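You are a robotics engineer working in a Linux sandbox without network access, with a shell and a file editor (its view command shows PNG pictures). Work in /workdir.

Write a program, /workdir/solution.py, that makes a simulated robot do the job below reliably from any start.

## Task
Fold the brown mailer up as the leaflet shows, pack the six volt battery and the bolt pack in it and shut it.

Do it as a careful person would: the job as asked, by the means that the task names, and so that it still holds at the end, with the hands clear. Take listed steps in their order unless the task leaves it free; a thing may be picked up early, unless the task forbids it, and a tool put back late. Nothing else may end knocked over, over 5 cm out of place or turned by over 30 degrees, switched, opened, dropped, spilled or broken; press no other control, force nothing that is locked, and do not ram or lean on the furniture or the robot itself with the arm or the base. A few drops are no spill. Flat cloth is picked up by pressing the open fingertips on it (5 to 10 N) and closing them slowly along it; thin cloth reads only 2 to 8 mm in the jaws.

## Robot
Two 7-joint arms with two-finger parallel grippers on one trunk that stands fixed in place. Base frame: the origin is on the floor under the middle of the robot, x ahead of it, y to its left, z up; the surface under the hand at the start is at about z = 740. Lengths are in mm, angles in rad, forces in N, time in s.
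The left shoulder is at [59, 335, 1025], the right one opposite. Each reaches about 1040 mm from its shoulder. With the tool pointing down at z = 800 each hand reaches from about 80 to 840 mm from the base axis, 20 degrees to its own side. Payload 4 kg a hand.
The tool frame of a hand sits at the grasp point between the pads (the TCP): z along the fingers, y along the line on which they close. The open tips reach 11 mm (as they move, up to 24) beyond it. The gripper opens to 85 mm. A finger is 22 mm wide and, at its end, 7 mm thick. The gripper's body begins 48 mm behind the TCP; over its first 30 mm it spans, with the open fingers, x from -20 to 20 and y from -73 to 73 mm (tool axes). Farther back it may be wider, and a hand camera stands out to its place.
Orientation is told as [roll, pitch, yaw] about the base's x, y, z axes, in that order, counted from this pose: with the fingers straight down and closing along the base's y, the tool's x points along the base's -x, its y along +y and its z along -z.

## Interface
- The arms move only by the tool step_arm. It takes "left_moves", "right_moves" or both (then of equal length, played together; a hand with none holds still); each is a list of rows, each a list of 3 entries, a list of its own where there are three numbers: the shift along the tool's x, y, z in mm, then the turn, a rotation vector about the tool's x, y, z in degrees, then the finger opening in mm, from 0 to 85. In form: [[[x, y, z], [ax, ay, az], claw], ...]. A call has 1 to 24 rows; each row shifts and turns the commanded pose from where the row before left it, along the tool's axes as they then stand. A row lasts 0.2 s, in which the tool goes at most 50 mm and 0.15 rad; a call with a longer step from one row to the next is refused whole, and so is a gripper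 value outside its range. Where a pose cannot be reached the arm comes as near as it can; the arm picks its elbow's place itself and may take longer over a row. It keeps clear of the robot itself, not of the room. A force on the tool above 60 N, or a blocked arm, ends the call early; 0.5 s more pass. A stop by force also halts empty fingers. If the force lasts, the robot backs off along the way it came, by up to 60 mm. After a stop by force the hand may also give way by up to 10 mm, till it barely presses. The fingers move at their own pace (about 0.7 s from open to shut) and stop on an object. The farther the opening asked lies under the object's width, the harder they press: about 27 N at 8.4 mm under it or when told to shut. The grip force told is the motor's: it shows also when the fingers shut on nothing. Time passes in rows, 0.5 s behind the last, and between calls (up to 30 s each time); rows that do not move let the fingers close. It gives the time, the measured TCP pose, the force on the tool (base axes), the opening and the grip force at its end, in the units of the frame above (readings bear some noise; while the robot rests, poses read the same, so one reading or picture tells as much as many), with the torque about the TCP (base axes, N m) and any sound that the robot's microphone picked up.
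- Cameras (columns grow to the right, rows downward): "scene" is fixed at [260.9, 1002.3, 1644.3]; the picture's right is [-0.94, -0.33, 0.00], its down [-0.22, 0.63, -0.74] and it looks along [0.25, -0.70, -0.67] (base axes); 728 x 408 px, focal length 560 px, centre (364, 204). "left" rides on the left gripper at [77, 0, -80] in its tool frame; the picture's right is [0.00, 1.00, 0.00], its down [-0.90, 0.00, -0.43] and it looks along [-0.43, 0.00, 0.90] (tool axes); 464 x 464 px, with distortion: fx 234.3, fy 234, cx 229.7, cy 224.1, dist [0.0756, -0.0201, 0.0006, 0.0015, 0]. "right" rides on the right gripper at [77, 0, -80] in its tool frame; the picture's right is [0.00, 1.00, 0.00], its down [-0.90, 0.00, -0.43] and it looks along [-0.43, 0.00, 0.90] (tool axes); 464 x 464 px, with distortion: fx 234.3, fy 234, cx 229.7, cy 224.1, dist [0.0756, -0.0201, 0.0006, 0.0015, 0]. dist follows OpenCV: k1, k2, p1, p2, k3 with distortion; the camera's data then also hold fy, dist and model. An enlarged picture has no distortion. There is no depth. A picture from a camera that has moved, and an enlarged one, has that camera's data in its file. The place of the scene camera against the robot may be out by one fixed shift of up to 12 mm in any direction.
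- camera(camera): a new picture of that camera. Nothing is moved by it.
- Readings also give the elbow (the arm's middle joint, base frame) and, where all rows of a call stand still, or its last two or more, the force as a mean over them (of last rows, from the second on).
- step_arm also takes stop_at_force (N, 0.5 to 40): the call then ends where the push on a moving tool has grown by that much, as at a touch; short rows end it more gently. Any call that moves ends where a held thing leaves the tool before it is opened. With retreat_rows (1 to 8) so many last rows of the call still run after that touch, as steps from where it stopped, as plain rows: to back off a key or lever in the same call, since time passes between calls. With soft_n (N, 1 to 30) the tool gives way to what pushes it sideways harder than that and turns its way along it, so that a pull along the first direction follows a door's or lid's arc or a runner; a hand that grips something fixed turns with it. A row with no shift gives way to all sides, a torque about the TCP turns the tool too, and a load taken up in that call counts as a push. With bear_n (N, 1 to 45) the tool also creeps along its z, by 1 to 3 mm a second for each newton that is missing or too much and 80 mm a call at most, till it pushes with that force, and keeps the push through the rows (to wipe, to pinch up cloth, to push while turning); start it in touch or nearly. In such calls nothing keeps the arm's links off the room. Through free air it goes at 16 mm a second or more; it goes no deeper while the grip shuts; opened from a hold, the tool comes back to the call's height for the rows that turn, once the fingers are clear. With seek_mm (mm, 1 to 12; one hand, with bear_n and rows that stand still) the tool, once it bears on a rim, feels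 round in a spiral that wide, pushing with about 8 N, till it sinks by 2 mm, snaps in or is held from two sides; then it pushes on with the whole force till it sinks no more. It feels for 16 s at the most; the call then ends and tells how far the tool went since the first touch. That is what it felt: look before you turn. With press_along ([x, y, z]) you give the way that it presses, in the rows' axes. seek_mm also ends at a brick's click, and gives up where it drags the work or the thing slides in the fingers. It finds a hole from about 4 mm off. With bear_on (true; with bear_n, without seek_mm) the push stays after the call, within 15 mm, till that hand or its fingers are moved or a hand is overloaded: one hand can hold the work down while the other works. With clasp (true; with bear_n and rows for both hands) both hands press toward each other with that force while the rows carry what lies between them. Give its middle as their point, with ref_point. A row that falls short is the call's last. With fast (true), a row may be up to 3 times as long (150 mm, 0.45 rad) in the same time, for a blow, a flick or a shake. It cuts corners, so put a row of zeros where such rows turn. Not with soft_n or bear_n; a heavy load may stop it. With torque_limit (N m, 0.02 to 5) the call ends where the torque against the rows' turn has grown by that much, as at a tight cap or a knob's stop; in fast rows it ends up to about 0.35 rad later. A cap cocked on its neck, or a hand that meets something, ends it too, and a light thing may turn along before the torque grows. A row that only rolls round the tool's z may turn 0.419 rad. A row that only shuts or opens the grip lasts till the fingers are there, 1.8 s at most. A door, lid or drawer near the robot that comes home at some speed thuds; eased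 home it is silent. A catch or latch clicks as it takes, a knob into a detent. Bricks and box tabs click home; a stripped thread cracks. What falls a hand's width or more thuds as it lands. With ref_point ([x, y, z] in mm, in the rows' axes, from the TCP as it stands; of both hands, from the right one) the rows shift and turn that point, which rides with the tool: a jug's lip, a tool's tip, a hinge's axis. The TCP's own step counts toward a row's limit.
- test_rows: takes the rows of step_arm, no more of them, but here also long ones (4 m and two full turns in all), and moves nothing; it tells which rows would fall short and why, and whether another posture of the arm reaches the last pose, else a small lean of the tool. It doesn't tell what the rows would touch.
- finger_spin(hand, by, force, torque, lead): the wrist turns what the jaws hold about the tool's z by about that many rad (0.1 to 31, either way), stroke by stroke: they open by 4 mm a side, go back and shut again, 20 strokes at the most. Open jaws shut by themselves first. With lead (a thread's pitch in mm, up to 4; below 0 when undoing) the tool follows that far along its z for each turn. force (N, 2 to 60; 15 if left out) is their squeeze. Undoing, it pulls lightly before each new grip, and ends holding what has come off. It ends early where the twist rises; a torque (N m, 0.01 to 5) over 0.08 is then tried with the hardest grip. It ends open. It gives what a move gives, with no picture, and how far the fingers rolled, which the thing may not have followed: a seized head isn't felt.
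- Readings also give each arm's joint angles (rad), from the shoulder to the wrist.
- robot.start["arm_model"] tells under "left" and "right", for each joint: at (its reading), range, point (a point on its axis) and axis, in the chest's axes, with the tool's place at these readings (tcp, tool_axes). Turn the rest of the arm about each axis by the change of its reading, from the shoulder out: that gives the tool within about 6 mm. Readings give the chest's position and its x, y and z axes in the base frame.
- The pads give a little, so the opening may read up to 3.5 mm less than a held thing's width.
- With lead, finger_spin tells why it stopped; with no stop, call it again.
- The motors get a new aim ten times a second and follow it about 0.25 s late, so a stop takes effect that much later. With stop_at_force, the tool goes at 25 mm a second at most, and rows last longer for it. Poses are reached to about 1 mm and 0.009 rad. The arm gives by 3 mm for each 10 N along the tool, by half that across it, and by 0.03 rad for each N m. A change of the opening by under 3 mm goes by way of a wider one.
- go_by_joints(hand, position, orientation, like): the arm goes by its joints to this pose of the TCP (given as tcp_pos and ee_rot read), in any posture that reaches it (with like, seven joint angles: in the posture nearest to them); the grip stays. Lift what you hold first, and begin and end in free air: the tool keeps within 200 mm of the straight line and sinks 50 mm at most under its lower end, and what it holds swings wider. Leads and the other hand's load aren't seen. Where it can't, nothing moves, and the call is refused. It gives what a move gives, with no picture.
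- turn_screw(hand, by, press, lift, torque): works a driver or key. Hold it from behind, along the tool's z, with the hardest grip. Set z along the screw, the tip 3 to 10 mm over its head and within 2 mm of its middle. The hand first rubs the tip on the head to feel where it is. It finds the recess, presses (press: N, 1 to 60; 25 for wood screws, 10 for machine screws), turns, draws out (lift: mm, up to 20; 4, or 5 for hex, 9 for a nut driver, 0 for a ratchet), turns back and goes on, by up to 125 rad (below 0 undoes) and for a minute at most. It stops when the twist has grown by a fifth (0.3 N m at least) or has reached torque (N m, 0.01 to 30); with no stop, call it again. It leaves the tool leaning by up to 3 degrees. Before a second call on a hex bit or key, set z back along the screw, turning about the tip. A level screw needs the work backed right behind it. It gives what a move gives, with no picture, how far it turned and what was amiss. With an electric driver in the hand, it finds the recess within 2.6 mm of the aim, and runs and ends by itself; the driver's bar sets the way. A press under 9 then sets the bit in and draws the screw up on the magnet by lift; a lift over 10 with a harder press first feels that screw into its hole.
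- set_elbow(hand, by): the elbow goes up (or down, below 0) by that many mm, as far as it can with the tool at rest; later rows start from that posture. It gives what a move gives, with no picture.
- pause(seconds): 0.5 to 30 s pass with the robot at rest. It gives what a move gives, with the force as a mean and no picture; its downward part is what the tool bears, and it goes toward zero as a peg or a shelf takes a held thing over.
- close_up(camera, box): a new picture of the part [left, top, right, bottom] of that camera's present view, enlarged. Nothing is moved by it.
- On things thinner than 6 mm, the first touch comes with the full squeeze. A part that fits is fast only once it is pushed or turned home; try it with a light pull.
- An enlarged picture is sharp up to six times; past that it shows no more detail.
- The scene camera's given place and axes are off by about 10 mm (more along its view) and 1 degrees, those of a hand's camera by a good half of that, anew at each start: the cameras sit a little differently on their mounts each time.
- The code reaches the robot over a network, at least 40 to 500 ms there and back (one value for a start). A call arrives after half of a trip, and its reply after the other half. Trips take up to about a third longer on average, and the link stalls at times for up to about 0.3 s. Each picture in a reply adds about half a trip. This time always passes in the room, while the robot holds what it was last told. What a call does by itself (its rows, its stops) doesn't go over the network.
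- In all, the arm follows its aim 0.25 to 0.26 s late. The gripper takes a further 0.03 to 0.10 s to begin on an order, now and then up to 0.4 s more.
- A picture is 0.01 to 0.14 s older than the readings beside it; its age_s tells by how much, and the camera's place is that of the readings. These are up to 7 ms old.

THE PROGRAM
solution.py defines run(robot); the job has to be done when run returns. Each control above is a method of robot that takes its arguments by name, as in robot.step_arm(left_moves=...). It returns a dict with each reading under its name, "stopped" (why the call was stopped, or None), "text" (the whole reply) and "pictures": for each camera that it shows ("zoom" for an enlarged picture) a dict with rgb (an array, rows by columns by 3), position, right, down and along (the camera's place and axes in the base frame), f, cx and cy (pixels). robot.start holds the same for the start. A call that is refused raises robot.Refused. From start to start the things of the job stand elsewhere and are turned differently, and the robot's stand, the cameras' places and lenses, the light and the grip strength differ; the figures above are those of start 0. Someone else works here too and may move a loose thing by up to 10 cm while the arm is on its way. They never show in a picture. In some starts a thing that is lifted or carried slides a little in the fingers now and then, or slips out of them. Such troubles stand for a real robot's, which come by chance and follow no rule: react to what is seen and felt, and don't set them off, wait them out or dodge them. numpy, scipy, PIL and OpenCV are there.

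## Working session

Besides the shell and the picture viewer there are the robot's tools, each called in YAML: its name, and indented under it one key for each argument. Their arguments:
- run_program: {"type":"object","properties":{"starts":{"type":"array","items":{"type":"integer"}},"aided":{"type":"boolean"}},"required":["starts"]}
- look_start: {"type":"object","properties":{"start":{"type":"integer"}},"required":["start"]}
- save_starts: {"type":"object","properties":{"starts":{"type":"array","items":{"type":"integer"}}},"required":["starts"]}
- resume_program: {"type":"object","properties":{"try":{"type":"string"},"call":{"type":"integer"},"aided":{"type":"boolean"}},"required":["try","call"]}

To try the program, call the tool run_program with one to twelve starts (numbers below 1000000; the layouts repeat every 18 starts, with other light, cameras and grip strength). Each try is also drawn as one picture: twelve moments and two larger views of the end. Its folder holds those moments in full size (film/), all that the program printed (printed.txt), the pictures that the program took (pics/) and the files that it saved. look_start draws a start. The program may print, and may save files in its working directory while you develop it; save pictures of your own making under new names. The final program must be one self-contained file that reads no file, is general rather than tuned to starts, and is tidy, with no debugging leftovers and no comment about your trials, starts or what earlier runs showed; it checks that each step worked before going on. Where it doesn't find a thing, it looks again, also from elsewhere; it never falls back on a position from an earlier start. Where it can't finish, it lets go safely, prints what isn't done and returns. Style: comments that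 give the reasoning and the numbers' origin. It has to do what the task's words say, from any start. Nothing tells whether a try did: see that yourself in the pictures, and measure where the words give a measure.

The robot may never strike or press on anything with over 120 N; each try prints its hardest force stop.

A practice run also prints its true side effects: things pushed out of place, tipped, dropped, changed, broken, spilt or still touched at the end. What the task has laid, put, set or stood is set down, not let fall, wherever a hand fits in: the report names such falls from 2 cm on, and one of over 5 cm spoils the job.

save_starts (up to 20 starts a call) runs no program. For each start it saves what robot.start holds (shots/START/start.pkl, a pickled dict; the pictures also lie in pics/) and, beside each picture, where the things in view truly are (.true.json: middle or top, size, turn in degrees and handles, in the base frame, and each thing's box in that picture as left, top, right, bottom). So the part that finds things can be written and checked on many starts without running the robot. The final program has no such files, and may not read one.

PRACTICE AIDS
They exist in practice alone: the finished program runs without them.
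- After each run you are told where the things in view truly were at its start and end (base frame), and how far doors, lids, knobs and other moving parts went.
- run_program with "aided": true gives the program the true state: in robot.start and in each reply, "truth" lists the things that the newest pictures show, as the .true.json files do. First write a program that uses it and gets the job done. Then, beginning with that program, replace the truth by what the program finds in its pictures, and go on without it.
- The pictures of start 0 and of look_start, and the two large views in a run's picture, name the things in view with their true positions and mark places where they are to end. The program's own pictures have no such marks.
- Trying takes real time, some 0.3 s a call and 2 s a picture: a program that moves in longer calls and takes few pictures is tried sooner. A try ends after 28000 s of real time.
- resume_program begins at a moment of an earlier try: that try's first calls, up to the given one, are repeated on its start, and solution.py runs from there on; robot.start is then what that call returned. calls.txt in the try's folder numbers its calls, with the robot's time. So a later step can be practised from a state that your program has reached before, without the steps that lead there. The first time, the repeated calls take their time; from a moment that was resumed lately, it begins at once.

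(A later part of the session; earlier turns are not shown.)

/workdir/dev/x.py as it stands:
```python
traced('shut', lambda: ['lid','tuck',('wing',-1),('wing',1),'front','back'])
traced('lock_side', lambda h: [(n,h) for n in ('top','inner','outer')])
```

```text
truly, parts that move: brown mailer right inner wall turns from 90 (shut) to 0 (open) degrees: 0 at the start, 0 to 110 on the way, 88.5 at the end; brown mailer right wall top turns from 90 (shut) to 0 (open) degrees: 0 at the start, 0 to 99 on the way, 90.9 at the end; brown mailer right front ear turns from 90 (shut) to 0 (open) degrees: -0 at the start, -22.4 to 158.7 on the way, 90 at the end; brown mailer right outer wall turns from 90 (shut) to 0 (open) degrees: -0 at the start, -0.2 to 90.4 on the way, 89.6 at the end; brown mailer left back ear turns from 90 (shut) to 0 (open) degrees: 0 at the start, -48 to 160.7 on the way, 89.5 at the end; brown mailer left inner wall turns from 90 (shut) to 0 (open) degrees: 0 at the start, 0 to 109.3 on the way, 87.5 at the end; brown mailer right back ear turns from 90 (shut) to 0 (open) degrees: 0 at the start, -48 to 157.7 on the way, 90 at the end; brown mailer left lid wing turns from 90 (shut) to 0 (open) degrees: 0 at the start, 0 to 164.6 on the way, 93.4 at the end
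The mailer is folded, packed and shut.

start 113: the program ran to its end; ended at 789 s after 447 calls; force stops 0; side effects: none; picture: runs/049_start113/film.png
truly, at the start (base frame, mm): brown mailer middle [347.0, 9.0, 741.0], turned -78.0 degrees; six volt battery middle [414.0, 269.0, 752.0], turned -146.0 degrees; brown mailer inside top [351.0, 10.0, 743.0], turned -78.0 degrees; bolt pack middle [533.0, -317.0, 749.0], turned 25.0 degrees; brown mailer left lid wing middle [496.0, 149.0, 741.0], turned to 0.0 degrees (shut 90.0, open 0.0); brown mailer left back ear middle [408.0, 138.0, 741.0], turned to 0.0 degrees (shut 90.0, open 0.0); brown mailer left inner wall middle [306.0, 206.0, 741.0], turned to 0.0 degrees (shut 90.0, open 0.0); brown mailer left wall top middle [313.0, 170.0, 741.0], turned to 0.0 degrees (shut 90.0, open 0.0); brown mailer left outer wall middle [321.0, 134.0, 741.0], turned to -0.0 degrees (shut 90.0, open 0.0); brown mailer lid middle [518.0, 44.0, 741.0], turned to -0.0 degrees (shut 90.0, open 0.0); brown mailer right inner wall middle [388.0, -189.0, 741.0], turned to 0.0 degrees (shut 90.0, open 0.0); brown mailer tuck flap middle [599.0, 61.0, 741.0], turned to -0.0 degrees (shut 90.0, open 0.0); brown mailer back wall middle [433.0, 27.0, 741.0], turned to -0.0 degrees (shut 90.0, open 0.0); brown mailer right wall top middle [381.0, -153.0, 741.0], turned to 0.0 degrees (shut 90.0, open 0.0); brown mailer right back ear middle [455.0, -85.0, 741.0], turned to 0.0 degrees (shut 90.0, open 0.0); brown mailer right outer wall middle [373.0, -116.0, 741.0], turned to -0.0 degrees (shut 90.0, open 0.0)
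truly, at the end (base frame, mm): brown mailer middle [445.0, -1.0, 741.0], turned -88.0 degrees; brown mailer left wall top middle [442.0, 90.0, 809.0], turned to 91.7 degrees (shut 90.0, open 0.0); brown mailer right wall top middle [449.0, -91.0, 809.0], turned to 92.2 degrees (shut 90.0, open 0.0); brown mailer left outer wall middle [442.0, 93.0, 776.0], turned to 89.6 degrees (shut 90.0, open 0.0); brown mailer right outer wall middle [449.0, -94.0, 776.0], turned to 89.6 degrees (shut 90.0, open 0.0); brown mailer left inner wall middle [442.0, 86.0, 776.0], turned to 87.7 degrees (shut 90.0, open 0.0); brown mailer right front ear middle [418.0, -92.0, 774.0], turned to 89.9 degrees (shut 90.0, open 0.0); brown mailer right inner wall middle [448.0, -87.0, 776.0], turned to 87.2 degrees (shut 90.0, open 0.0); brown mailer left lid wing middle [444.0, 79.0, 782.0], turned to 95.0 degrees (shut 90.0, open 0.0); brown mailer right lid wing middle [450.0, -81.0, 782.0], turned to 93.4 degrees (shut 90.0, open 0.0); brown mailer lid middle [446.0, -1.0, 807.0], turned to 91.3 degrees (shut 90.0, open 0.0); brown mailer back wall middle [499.0, 1.0, 776.0], turned to 91.1 degrees (shut 90.0, open 0.0); brown mailer tuck flap middle [394.0, -2.0, 774.0], turned to 88.3 degrees (shut 90.0, open 0.0); brown mailer front wall middle [391.0, -2.0, 775.0], turned to 89.1 degrees (shut 90.0, open 0.0); leaflet middle [764.0, 44.0, 873.0], turned -97.0 degrees; sticky notes middle [800.0, 390.0, 745.0], turned -99.0 degrees
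truly, parts that move: brown mailer left lid wing turns from 90 (shut) to 0 (open) degrees: 0 at the start, 0 to 164.6 on the way, 95 at the end; brown mailer left back ear turns from 90 (shut) to 0 (open) degrees: 0 at the start, -43.9 to 159.9 on the way, 89.5 at the end; brown mailer left inner wall turns from 90 (shut) to 0 (open) degrees: 0 at the start, 0 to 110 on the way, 87.7 at the end; brown mailer left wall top turns from 90 (shut) to 0 (open) degrees: 0 at the start, -1.1 to 99.1 on the way, 91.7 at the end; brown mailer left outer wall turns from 90 (shut) to 0 (open) degrees: -0 at the start, -2.5 to 90.4 on the way, 89.6 at the end; brown mailer lid turns from 90 (shut) to 0 (open) degrees: -0 at the start, -3.7 to 91.4 on the way, 91.3 at the end; brown mailer right inner wall turns from 90 (shut) to 0 (open) degrees: 0 at the start, -0.1 to 110 on the way, 87.2 at the end; brown mailer tuck flap turns from 90 (shut) to 0 (open) degrees: -0 at the start, -0 to 116 on the way, 88.3 at the end
The mailer is folded, packed and shut.

start 114: the program ran to its end; ended at 740 s after 436 calls; force stops 0; side effects: none; picture: runs/049_start114/film.png
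truly, at the start (base frame, mm): brown mailer middle [406.0, 19.0, 741.0], turned -91.0 degrees; six volt battery middle [580.0, 340.0, 752.0], turned -140.0 degrees; brown mailer inside top [410.0, 19.0, 743.0], turned -91.0 degrees; bolt pack middle [452.0, -278.0, 749.0], turned -20.0 degrees; brown mailer right inner wall middle [402.0, -183.0, 741.0], turned to 0.0 degrees (shut 90.0, open 0.0); brown mailer right back ear middle [490.0, -97.0, 741.0], turned to 0.0 degrees (shut 90.0, open 0.0); brown mailer right wall top middle [403.0, -146.0, 741.0], turned to 0.0 degrees (shut 90.0, open 0.0); brown mailer left inner wall middle [410.0, 220.0, 741.0], turned to 0.0 degrees (shut 90.0, open 0.0); brown mailer right outer wall middle [403.0, -109.0, 741.0], turned to -0.0 degrees (shut 90.0, open 0.0); brown mailer right lid wing middle [578.0, -92.0, 741.0], turned to 0.0 degrees (shut 90.0, open 0.0); brown mailer left back ear middle [495.0, 131.0, 741.0], turned to 0.0 degrees (shut 90.0, open 0.0); brown mailer left wall top middle [409.0, 183.0, 741.0], turned to 0.0 degrees (shut 90.0, open 0.0); brown mailer left lid wing middle [582.0, 122.0, 741.0], turned to 0.0 degrees (shut 90.0, open 0.0); brown mailer left outer wall middle [408.0, 146.0, 741.0], turned to -0.0 degrees (shut 90.0, open 0.0); brown mailer right front ear middle [317.0, -94.0, 741.0], turned to -0.0 degrees (shut 90.0, open 0.0); brown mailer back wall middle [494.0, 17.0, 741.0], turned to -0.0 degrees (shut 90.0, open 0.0)
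truly, at the end (base frame, mm): brown mailer middle [489.0, -9.0, 741.0], turned -88.0 degrees; brown mailer right wall top middle [492.0, -100.0, 809.0], turned to 91.9 degrees (shut 90.0, open 0.0); brown mailer left wall top middle [485.0, 81.0, 810.0], turned to 89.5 degrees (shut 90.0, open 0.0); brown mailer right outer wall middle [492.0, -103.0, 776.0], turned to 89.6 degrees (shut 90.0, open 0.0); brown mailer left outer wall middle [485.0, 84.0, 776.0], turned to 89.6 degrees (shut 90.0, open 0.0); brown mailer right front ear middle [462.0, -101.0, 774.0], turned to 89.8 degrees (shut 90.0, open 0.0); brown mailer right inner wall middle [492.0, -96.0, 776.0], turned to 87.5 degrees (shut 90.0, open 0.0); brown mailer left inner wall middle [485.0, 77.0, 776.0], turned to 89.9 degrees (shut 90.0, open 0.0); brown mailer right lid wing middle [493.0, -89.0, 782.0], turned to 96.4 degrees (shut 90.0, open 0.0); brown mailer left lid wing middle [487.0, 71.0, 782.0], turned to 94.5 degrees (shut 90.0, open 0.0); brown mailer lid middle [489.0, -9.0, 807.0], turned to 91.3 degrees (shut 90.0, open 0.0); brown mailer tuck flap middle [437.0, -12.0, 774.0], turned to 88.3 degrees (shut 90.0, open 0.0); brown mailer front wall middle [434.0, -12.0, 775.0], turned to 89.1 degrees (shut 90.0, open 0.0); brown mailer back wall middle [542.0, -7.0, 776.0], turned to 91.1 degrees (shut 90.0, open 0.0); leaflet middle [797.0, -52.0, 873.0], turned -104.0 degrees; masking tape middle [860.0, -440.0, 752.0], turned -78.0 degrees
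truly, parts that move: brown mailer right inner wall turns from 90 (shut) to 0 (open) degrees: 0 at the start, 0 to 101.5 on the way, 87.5 at the end; brown mailer right back ear turns from 90 (shut) to 0 (open) degrees: 0 at the start, -48.6 to 154.8 on the way, 89.5 at the end; brown mailer right wall top turns from 90 (shut) to 0 (open) degrees: 0 at the start, 0 to 99.4 on the way, 91.9 at the end; brown mailer left inner wall turns from 90 (shut) to 0 (open) degrees: 0 at the start, 0 to 107.7 on the way, 89.9 at the end; brown mailer right outer wall turns from 90 (shut) to 0 (open) degrees: -0 at the start, -0 to 90.4 on the way, 89.6 at the end; brown mailer right lid wing turns from 90 (shut) to 0 (open) degrees: 0 at the start, 0 to 165.8 on the way, 96.4 at the end; brown mailer left back ear turns from 90 (shut) to 0 (open) degrees: 0 at the start, -48.6 to 159.1 on the way, 89.5 at the end; brown mailer left wall top turns from 90 (shut) to 0 (open) degrees: 0 at the start, -0.9 to 99 on the way, 89.5 at the end
The mailer is folded, packed and shut.

start 117: the program ran to its end; ended at 740 s after 445 calls; force stops 0; side effects: none; picture: runs/049_start117/film.png
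truly, at the start (base frame, mm): brown mailer middle [463.0, -55.0, 741.0], turned -84.0 degrees; six volt battery middle [521.0, 342.0, 752.0], turned 170.0 degrees; brown mailer inside top [467.0, -54.0, 743.0], turned -84.0 degrees; bolt pack middle [652.0, -258.0, 749.0], turned 25.0 degrees; brown mailer right inner wall middle [482.0, -255.0, 741.0], turned to 0.0 degrees (shut 90.0, open 0.0); brown mailer right wall top middle [478.0, -219.0, 741.0], turned to 0.0 degrees (shut 90.0, open 0.0); brown mailer right outer wall middle [475.0, -182.0, 741.0], turned to -0.0 degrees (shut 90.0, open 0.0); brown mailer right back ear middle [560.0, -160.0, 741.0], turned to 0.0 degrees (shut 90.0, open 0.0); brown mailer left inner wall middle [443.0, 146.0, 741.0], turned to 0.0 degrees (shut 90.0, open 0.0); brown mailer left wall top middle [447.0, 109.0, 741.0], turned to 0.0 degrees (shut 90.0, open 0.0); brown mailer right lid wing middle [646.0, -145.0, 741.0], turned to 0.0 degrees (shut 90.0, open 0.0); brown mailer right front ear middle [387.0, -176.0, 741.0], turned to -0.0 degrees (shut 90.0, open 0.0); brown mailer left outer wall middle [450.0, 72.0, 741.0], turned to -0.0 degrees (shut 90.0, open 0.0); brown mailer left back ear middle [538.0, 67.0, 741.0], turned to 0.0 degrees (shut 90.0, open 0.0); brown mailer left lid wing middle [626.0, 69.0, 741.0], turned to 0.0 degrees (shut 90.0, open 0.0); brown mailer left front ear middle [365.0, 50.0, 741.0], turned to -0.0 degrees (shut 90.0, open 0.0)
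truly, at the end (base frame, mm): brown mailer middle [497.0, -10.0, 741.0], turned -89.0 degrees; brown mailer left wall top middle [496.0, 80.0, 810.0], turned to 87.4 degrees (shut 90.0, open 0.0); brown mailer right wall top middle [499.0, -100.0, 809.0], turned to 90.9 degrees (shut 90.0, open 0.0); brown mailer left outer wall middle [496.0, 84.0, 776.0], turned to 89.6 degrees (shut 90.0, open 0.0); brown mailer right outer wall middle [499.0, -103.0, 776.0], turned to 89.6 degrees (shut 90.0, open 0.0); brown mailer right front ear middle [468.0, -100.0, 775.0], turned to 89.9 degrees (shut 90.0, open 0.0); brown mailer left inner wall middle [496.0, 77.0, 776.0], turned to 92.0 degrees (shut 90.0, open 0.0); brown mailer right inner wall middle [498.0, -96.0, 776.0], turned to 88.5 degrees (shut 90.0, open 0.0); brown mailer right lid wing middle [500.0, -91.0, 782.0], turned to 90.9 degrees (shut 90.0, open 0.0); brown mailer left lid wing middle [498.0, 70.0, 782.0], turned to 94.2 degrees (shut 90.0, open 0.0); brown mailer lid middle [498.0, -10.0, 807.0], turned to 91.3 degrees (shut 90.0, open 0.0); brown mailer back wall middle [551.0, -9.0, 776.0], turned to 91.1 degrees (shut 90.0, open 0.0); brown mailer tuck flap middle [446.0, -10.0, 774.0], turned to 88.3 degrees (shut 90.0, open 0.0); brown mailer front wall middle [442.0, -10.0, 775.0], turned to 88.3 degrees (shut 90.0, open 0.0); leaflet middle [866.0, -29.0, 873.0], turned -99.0 degrees
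truly, parts that move: brown mailer right inner wall turns from 90 (shut) to 0 (open) degrees: 0 at the start, 0 to 109 on the way, 88.5 at the end; brown mailer right wall top turns from 90 (shut) to 0 (open) degrees: 0 at the start, 0 to 98.4 on the way, 90.9 at the end; brown mailer right outer wall turns from 90 (shut) to 0 (open) degrees: -0 at the start, -0 to 90.4 on the way, 89.6 at the end; brown mailer right back ear turns from 90 (shut) to 0 (open) degrees: 0 at the start, -39.8 to 156 on the way, 89.8 at the end; brown mailer left inner wall turns from 90 (shut) to 0 (open) degrees: 0 at the start, 0 to 109.2 on the way, 92 at the end; brown mailer left wall top turns from 90 (shut) to 0 (open) degrees: 0 at the start, -0.9 to 98.3 on the way, 87.4 at the end; brown mailer right lid wing turns from 90 (shut) to 0 (open) degrees: 0 at the start, 0 to 160.3 on the way, 90.9 at the end; brown mailer right front ear turns from 90 (shut) to 0 (open) degrees: -0 at the start, -26 to 160.6 on the way, 89.9 at the end
The mailer is folded, packed and shut.

start 118: the program ran to its end; ended at 840 s after 447 calls; force stops 0; side effects: none; picture: runs/049_start118/film.png
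truly, at the start (base frame, mm): brown mailer middle [431.0, 26.0, 741.0], turned -78.0 degrees; six volt battery middle [589.0, 290.0, 752.0], turned -129.0 degrees; brown mailer inside top [435.0, 26.0, 743.0], turned -78.0 degrees; bolt pack middle [550.0, -287.0, 749.0], turned 13.0 degrees; brown mailer right inner wall middle [472.0, -172.0, 741.0], turned to 0.0 degrees (shut 90.0, open 0.0); brown mailer right wall top middle [465.0, -136.0, 741.0], turned to 0.0 degrees (shut 90.0, open 0.0); brown mailer left outer wall middle [405.0, 150.0, 741.0], turned to -0.0 degrees (shut 90.0, open 0.0); brown mailer left wall top middle [397.0, 187.0, 741.0], turned to 0.0 degrees (shut 90.0, open 0.0); brown mailer left back ear middle [492.0, 155.0, 741.0], turned to 0.0 degrees (shut 90.0, open 0.0); brown mailer left inner wall middle [390.0, 223.0, 741.0], turned to 0.0 degrees (shut 90.0, open 0.0); brown mailer right outer wall middle [457.0, -99.0, 741.0], turned to -0.0 degrees (shut 90.0, open 0.0); brown mailer right front ear middle [369.0, -104.0, 741.0], turned to -0.0 degrees (shut 90.0, open 0.0); brown mailer left front ear middle [323.0, 119.0, 741.0], turned to -0.0 degrees (shut 90.0, open 0.0); brown mailer back wall middle [517.0, 44.0, 741.0], turned to -0.0 degrees (shut 90.0, open 0.0); brown mailer left lid wing middle [580.0, 166.0, 741.0], turned to 0.0 degrees (shut 90.0, open 0.0); brown mailer right back ear middle [539.0, -68.0, 741.0], turned to 0.0 degrees (shut 90.0, open 0.0)
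truly, at the end (base frame, mm): brown mailer middle [479.0, -10.0, 741.0], turned -89.0 degrees; brown mailer left wall top middle [477.0, 81.0, 809.0], turned to 91.4 degrees (shut 90.0, open 0.0); brown mailer right wall top middle [481.0, -100.0, 809.0], turned to 92.9 degrees (shut 90.0, open 0.0); brown mailer left outer wall middle [476.0, 84.0, 776.0], turned to 89.6 degrees (shut 90.0, open 0.0); brown mailer right outer wall middle [481.0, -103.0, 776.0], turned to 89.6 degrees (shut 90.0, open 0.0); brown mailer left inner wall middle [477.0, 77.0, 776.0], turned to 88.0 degrees (shut 90.0, open 0.0); brown mailer left front ear middle [446.0, 80.0, 775.0], turned to 89.5 degrees (shut 90.0, open 0.0); brown mailer right inner wall middle [481.0, -96.0, 776.0], turned to 86.5 degrees (shut 90.0, open 0.0); brown mailer right lid wing middle [482.0, -90.0, 782.0], turned to 93.8 degrees (shut 90.0, open 0.0); brown mailer lid middle [479.0, -10.0, 807.0], turned to 91.3 degrees (shut 90.0, open 0.0); brown mailer back wall middle [532.0, -8.0, 776.0], turned to 91.1 degrees (shut 90.0, open 0.0); brown mailer tuck flap middle [427.0, -11.0, 775.0], turned to 88.3 degrees (shut 90.0, open 0.0); brown mailer front wall middle [424.0, -11.0, 775.0], turned to 88.7 degrees (shut 90.0, open 0.0); leaflet middle [877.0, 26.0, 873.0], turned -80.0 degrees
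truly, parts that move: brown mailer right inner wall turns from 90 (shut) to 0 (open) degrees: 0 at the start, 0 to 99.3 on the way, 86.5 at the end; brown mailer right wall top turns from 90 (shut) to 0 (open) degrees: 0 at the start, 0 to 99.2 on the way, 92.9 at the end; brown mailer left outer wall turns from 90 (shut) to 0 (open) degrees: -0 at the start, -2.7 to 90.4 on the way, 89.6 at the end; brown mailer left wall top turns from 90 (shut) to 0 (open) degrees: 0 at the start, -0.9 to 98.8 on the way, 91.4 at the end; brown mailer left back ear turns from 90 (shut) to 0 (open) degrees: 0 at the start, -45.4 to 157.7 on the way, 89.5 at the end; brown mailer left inner wall turns from 90 (shut) to 0 (open) degrees: 0 at the start, 0 to 109.8 on the way, 88 at the end; brown mailer right outer wall turns from 90 (shut) to 0 (open) degrees: -0 at the start, -0 to 90.4 on the way, 89.6 at the end; brown mailer right front ear turns from 90 (shut) to 0 (open) degrees: -0 at the start, -25.5 to 157.8 on the way, 89.9 at the end
The mailer is folded, packed and shut.

start 119: the program ran to its end; ended at 793 s after 459 calls; force stops 0; side effects: none; picture: runs/049_start119/film.png
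truly, at the start (base frame, mm): brown mailer middle [444.0, -45.0, 741.0], turned -127.0 degrees; six volt battery middle [568.0, 390.0, 752.0], turned -52.0 degrees; brown mailer inside top [447.0, -48.0, 743.0], turned -127.0 degrees; bolt pack middle [381.0, -338.0, 749.0], turned -175.0 degrees; brown mailer right lid wing middle [520.0, -235.0, 741.0], turned to 0.0 degrees (shut 90.0, open 0.0); brown mailer right back ear middle [445.0, -188.0, 741.0], turned to 0.0 degrees (shut 90.0, open 0.0); brown mailer lid middle [584.0, -149.0, 741.0], turned to -0.0 degrees (shut 90.0, open 0.0); brown mailer left front ear middle [442.0, 98.0, 741.0], turned to -0.0 degrees (shut 90.0, open 0.0); brown mailer back wall middle [514.0, -98.0, 741.0], turned to -0.0 degrees (shut 90.0, open 0.0); brown mailer left outer wall middle [520.0, 57.0, 741.0], turned to -0.0 degrees (shut 90.0, open 0.0); brown mailer left wall top middle [542.0, 87.0, 741.0], turned to 0.0 degrees (shut 90.0, open 0.0); brown mailer right outer wall middle [368.0, -148.0, 741.0], turned to -0.0 degrees (shut 90.0, open 0.0); brown mailer tuck flap middle [650.0, -199.0, 741.0], turned to -0.0 degrees (shut 90.0, open 0.0); brown mailer left inner wall middle [564.0, 116.0, 741.0], turned to 0.0 degrees (shut 90.0, open 0.0); brown mailer right wall top middle [345.0, -178.0, 741.0], turned to 0.0 degrees (shut 90.0, open 0.0); brown mailer front wall middle [373.0, 7.0, 741.0], turned to 0.0 degrees (shut 90.0, open 0.0)
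truly, at the end (base frame, mm): brown mailer middle [496.0, 0.0, 741.0], turned -87.0 degrees; brown mailer left wall top middle [491.0, 90.0, 809.0], turned to 92.3 degrees (shut 90.0, open 0.0); brown mailer right wall top middle [502.0, -90.0, 809.0], turned to 92.2 degrees (shut 90.0, open 0.0); brown mailer left outer wall middle [491.0, 93.0, 776.0], turned to 89.6 degrees (shut 90.0, open 0.0); brown mailer right outer wall middle [502.0, -94.0, 776.0], turned to 89.6 degrees (shut 90.0, open 0.0); brown mailer left inner wall middle [491.0, 86.0, 776.0], turned to 87.1 degrees (shut 90.0, open 0.0); brown mailer right inner wall middle [502.0, -87.0, 776.0], turned to 87.1 degrees (shut 90.0, open 0.0); brown mailer left lid wing middle [493.0, 80.0, 782.0], turned to 93.9 degrees (shut 90.0, open 0.0); brown mailer lid middle [497.0, 0.0, 807.0], turned to 91.4 degrees (shut 90.0, open 0.0); brown mailer back wall middle [550.0, 3.0, 776.0], turned to 91.1 degrees (shut 90.0, open 0.0); brown mailer tuck flap middle [445.0, -3.0, 774.0], turned to 88.3 degrees (shut 90.0, open 0.0); brown mailer front wall middle [442.0, -4.0, 775.0], turned to 89.0 degrees (shut 90.0, open 0.0); leaflet middle [810.0, -61.0, 873.0], turned -91.0 degrees; masking tape middle [860.0, -440.0, 752.0], turned -78.0 degrees; sticky notes middle [850.0, 490.0, 745.0], turned -99.0 degrees
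truly, parts that move: brown mailer right lid wing turns from 90 (shut) to 0 (open) degrees: 0 at the start, 0 to 164.3 on the way, 95.1 at the end; brown mailer right back ear turns from 90 (shut) to 0 (open) degrees: 0 at the start, -39.4 to 157.1 on the way, 90 at the end; brown mailer lid turns from 90 (shut) to 0 (open) degrees: -0 at the start, -4.5 to 91.4 on the way, 91.4 at the end; brown mailer left front ear turns from 90 (shut) to 0 (open) degrees: -0 at the start, -24 to 158.3 on the way, 89.5 at the end; brown mailer back wall turns from 90 (shut) to 0 (open) degrees: -0 at the start, -0.3 to 150.8 on the way, 91.1 at the end; brown mailer left outer wall turns from 90 (shut) to 0 (open) degrees: -0 at the start, -2.6 to 90.4 on the way, 89.6 at the end; brown mailer left wall top turns from 90 (shut) to 0 (open) degrees: 0 at the start, -0.9 to 97.6 on the way, 92.3 at the end; brown mailer right outer wall turns from 90 (shut) to 0 (open) degrees: -0 at the start, -0 to 90.4 on the way, 89.6 at the end
packing the battery: the battery did not reach the floor of the box
The mailer is folded, packed and shut.

start 120: the program ran to its end; ended at 458 s after 272 calls; force stops 0; side effects: none; picture: runs/049_start120/film.png
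truly, at the start (base frame, mm): brown mailer middle [428.0, 70.0, 741.0], turned -70.0 degrees; six volt battery middle [514.0, 437.0, 752.0], turned -26.0 degrees; brown mailer inside top [431.0, 71.0, 743.0], turned -70.0 degrees; bolt pack middle [583.0, -198.0, 749.0], turned 75.0 degrees; brown mailer right inner wall middle [497.0, -119.0, 741.0], turned to 0.0 degrees (shut 90.0, open 0.0); brown mailer right wall top middle [485.0, -85.0, 741.0], turned to 0.0 degrees (shut 90.0, open 0.0); brown mailer right outer wall middle [472.0, -50.0, 741.0], turned to -0.0 degrees (shut 90.0, open 0.0); brown mailer right front ear middle [386.0, -67.0, 741.0], turned to -0.0 degrees (shut 90.0, open 0.0); brown mailer right back ear middle [548.0, -7.0, 741.0], turned to 0.0 degrees (shut 90.0, open 0.0); brown mailer left lid wing middle [554.0, 230.0, 741.0], turned to 0.0 degrees (shut 90.0, open 0.0); brown mailer left back ear middle [470.0, 206.0, 741.0], turned to 0.0 degrees (shut 90.0, open 0.0); brown mailer front wall middle [345.0, 40.0, 741.0], turned to 0.0 degrees (shut 90.0, open 0.0); brown mailer left inner wall middle [358.0, 259.0, 741.0], turned to 0.0 degrees (shut 90.0, open 0.0); brown mailer left wall top middle [371.0, 225.0, 741.0], turned to 0.0 degrees (shut 90.0, open 0.0); brown mailer left outer wall middle [384.0, 189.0, 741.0], turned to -0.0 degrees (shut 90.0, open 0.0); brown mailer back wall middle [510.0, 100.0, 741.0], turned to -0.0 degrees (shut 90.0, open 0.0)
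truly, at the end (base frame, mm): brown mailer middle [428.0, 70.0, 741.0], turned -70.0 degrees; six volt battery middle [514.0, 437.0, 752.0], turned -26.0 degrees; brown mailer inside top [431.0, 71.0, 743.0], turned -70.0 degrees; bolt pack middle [583.0, -198.0, 749.0], turned 75.0 degrees; brown mailer left inner wall middle [358.0, 259.0, 741.0], turned to 0.0 degrees (shut 90.0, open 0.0); brown mailer left wall top middle [371.0, 225.0, 741.0], turned to 0.0 degrees (shut 90.0, open 0.0); brown mailer right front ear middle [386.0, -67.0, 741.0], turned to -0.0 degrees (shut 90.0, open 0.0); brown mailer right inner wall middle [497.0, -119.0, 741.0], turned to 0.0 degrees (shut 90.0, open 0.0); brown mailer right wall top middle [485.0, -85.0, 741.0], turned to 0.0 degrees (shut 90.0, open 0.0); brown mailer left outer wall middle [384.0, 189.0, 741.0], turned to -0.0 degrees (shut 90.0, open 0.0); brown mailer left back ear middle [470.0, 206.0, 741.0], turned to 0.0 degrees (shut 90.0, open 0.0); brown mailer right outer wall middle [472.0, -50.0, 741.0], turned to -0.0 degrees (shut 90.0, open 0.0); brown mailer left lid wing middle [554.0, 230.0, 741.0], turned to 0.0 degrees (shut 90.0, open 0.0); brown mailer left front ear middle [307.0, 147.0, 741.0], turned to -0.0 degrees (shut 90.0, open 0.0); brown mailer front wall middle [345.0, 40.0, 741.0], turned to 0.0 degrees (shut 90.0, open 0.0); brown mailer right back ear middle [548.0, -7.0, 741.0], turned to 0.0 degrees (shut 90.0, open 0.0)
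truly, parts that move: brown mailer right inner wall turns from 90 (shut) to 0 (open) degrees: 0 at the start, 0 to 0 on the way, 0 at the end; brown mailer right wall top turns from 90 (shut) to 0 (open) degrees: 0 at the start, 0 to 0 on the way, 0 at the end; brown mailer right outer wall turns from 90 (shut) to 0 (open) degrees: -0 at the start, -0 to -0 on the way, -0 at the end; brown mailer right front ear turns from 90 (shut) to 0 (open) degrees: -0 at the start, -0 to -0 on the way, -0 at the end; brown mailer right back ear turns from 90 (shut) to 0 (open) degrees: 0 at the start, 0 to 0 on the way, 0 at the end; brown mailer left lid wing turns from 90 (shut) to 0 (open) degrees: 0 at the start, 0 to 0 on the way, 0 at the end; brown mailer left back ear turns from 90 (shut) to 0 (open) degrees: 0 at the start, 0 to 0 on the way, 0 at the end; brown mailer front wall turns from 90 (shut) to 0 (open) degrees: 0 at the start, 0 to 0 on the way, 0 at the end
putting the bolt pack aside: the bolt pack could not be gripped
putting the bolt pack aside: the bolt pack could not be gripped
putting the bolt pack aside: the bolt pack could not be gripped
putting the bolt pack aside: the bolt pack could not be gripped
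putting the bolt pack aside: the bolt pack could not be gripped
Not done: putting the bolt pack aside, folding the front wall, folding the back wall, folding the right ears, folding the left ears, locking the left side, locking the right side, packing the battery, packing the bolt pack, folding the left wing, folding the right wing, shutting the lid.

start 125: the program ran to its end; ended at 741 s after 438 calls; force stops 0; side effects: none; picture: runs/049_start125/film.png
truly, at the start (base frame, mm): brown mailer middle [527.0, -59.0, 741.0], turned -117.0 degrees; six volt battery middle [675.0, 338.0, 752.0], turned -2.0 degrees; brown mailer inside top [531.0, -61.0, 743.0], turned -117.0 degrees; bolt pack middle [579.0, -372.0, 749.0], turned 127.0 degrees; brown mailer left front ear middle [503.0, 82.0, 741.0], turned to -0.0 degrees (shut 90.0, open 0.0); brown mailer left wall top middle [603.0, 87.0, 741.0], turned to 0.0 degrees (shut 90.0, open 0.0); brown mailer left inner wall middle [620.0, 120.0, 741.0], turned to 0.0 degrees (shut 90.0, open 0.0); brown mailer left outer wall middle [586.0, 54.0, 741.0], turned to -0.0 degrees (shut 90.0, open 0.0); brown mailer front wall middle [449.0, -19.0, 741.0], turned to 0.0 degrees (shut 90.0, open 0.0); brown mailer left back ear middle [656.0, 2.0, 741.0], turned to 0.0 degrees (shut 90.0, open 0.0); brown mailer right wall top middle [451.0, -206.0, 741.0], turned to 0.0 degrees (shut 90.0, open 0.0); brown mailer right outer wall middle [468.0, -173.0, 741.0], turned to -0.0 degrees (shut 90.0, open 0.0); brown mailer right inner wall middle [434.0, -238.0, 741.0], turned to 0.0 degrees (shut 90.0, open 0.0); brown mailer right front ear middle [398.0, -121.0, 741.0], turned to -0.0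 degrees (shut 90.0, open 0.0); brown mailer right back ear middle [552.0, -200.0, 741.0], turned to 0.0 degrees (shut 90.0, open 0.0); brown mailer back wall middle [605.0, -100.0, 741.0], turned to -0.0 degrees (shut 90.0, open 0.0)
truly, at the end (base frame, mm): brown mailer middle [491.0, -4.0, 741.0], turned -88.0 degrees; brown mailer left wall top middle [487.0, 86.0, 810.0], turned to 88.9 degrees (shut 90.0, open 0.0); brown mailer right wall top middle [495.0, -95.0, 810.0], turned to 88.0 degrees (shut 90.0, open 0.0); brown mailer left outer wall middle [487.0, 89.0, 776.0], turned to 89.6 degrees (shut 90.0, open 0.0); brown mailer right outer wall middle [495.0, -98.0, 776.0], turned to 89.6 degrees (shut 90.0, open 0.0); brown mailer left inner wall middle [487.0, 82.0, 776.0], turned to 90.5 degrees (shut 90.0, open 0.0); brown mailer left front ear middle [457.0, 84.0, 774.0], turned to 89.5 degrees (shut 90.0, open 0.0); brown mailer right inner wall middle [494.0, -91.0, 776.0], turned to 91.4 degrees (shut 90.0, open 0.0); brown mailer right lid wing middle [496.0, -85.0, 782.0], turned to 92.5 degrees (shut 90.0, open 0.0); brown mailer lid middle [491.0, -4.0, 807.0], turned to 91.3 degrees (shut 90.0, open 0.0); brown mailer back wall middle [544.0, -2.0, 776.0], turned to 91.1 degrees (shut 90.0, open 0.0); brown mailer tuck flap middle [439.0, -7.0, 774.0], turned to 88.3 degrees (shut 90.0, open 0.0); brown mailer front wall middle [436.0, -7.0, 775.0], turned to 89.2 degrees (shut 90.0, open 0.0); leaflet middle [914.0, -135.0, 873.0], turned -85.0 degrees
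truly, parts that move: brown mailer left front ear turns from 90 (shut) to 0 (open) degrees: -0 at the start, -27.6 to 158.1 on the way, 89.5 at the end; brown mailer left wall top turns from 90 (shut) to 0 (open) degrees: 0 at the start, -1.1 to 94.5 on the way, 88.9 at the end; brown mailer left inner wall turns from 90 (shut) to 0 (open) degrees: 0 at the start, 0 to 110.1 on the way, 90.5 at the end; brown mailer left outer wall turns from 90 (shut) to 0 (open) degrees: -0 at the start, -3.4 to 90.4 on the way, 89.6 at the end; brown mailer front wall turns from 90 (shut) to 0 (open) degrees: 0 at the start, 0 to 146.5 on the way, 89.2 at the end; brown mailer left back ear turns from 90 (shut) to 0 (open) degrees: 0 at the start, -33.4 to 154.5 on the way, 89.5 at the end; brown mailer right wall top turns from 90 (shut) to 0 (open) degrees: 0 at the start, 0 to 99 on the way, 88 at the end; brown mailer right outer wall turns from 90 (shut) to 0 (open) degrees: -0 at the start, -0 to 90.4 on the way, 89.6 at the end
The mailer is folded, packed and shut.
```

```bash
cd /workdir; ls; ls runs | tail -15; wc -l src/*.py; cat dev/mk.sh
```

```text
__pycache__
dev
pics
runs
shots
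solution.py
src
src_v1
src_v2
start0
tmp
047_start8
048_start21
048_start38
048_start43
048_start8
049_start108
049_start109
049_start112
049_start113
049_start114
049_start117
049_start118
049_start119
049_start120
049_start125
    7 src/0_head.py
  102 src/a_geo.py
  148 src/b_arms.py
  268 src/c_vision.py
  112 src/d_poses.py
  695 src/e_job.py
 1332 total
#!/bin/bash
# usage: [X=dev/x.py] mk.sh [LAST]   dev build;  mk.sh final
cd /workdir
if [ "$1" = final ]; then cat src/[0a-e]_*.py > solution.py; else
(cat src/[0a-e]_*.py dev/hooks.py; echo "LAST=${1:-99}"; [ -n "$X" ] && cat $X) > solution.py; fi; python3 -m py_compile solution.py; python3 -m pyflakes solution.py 2>/dev/null | head -5
```

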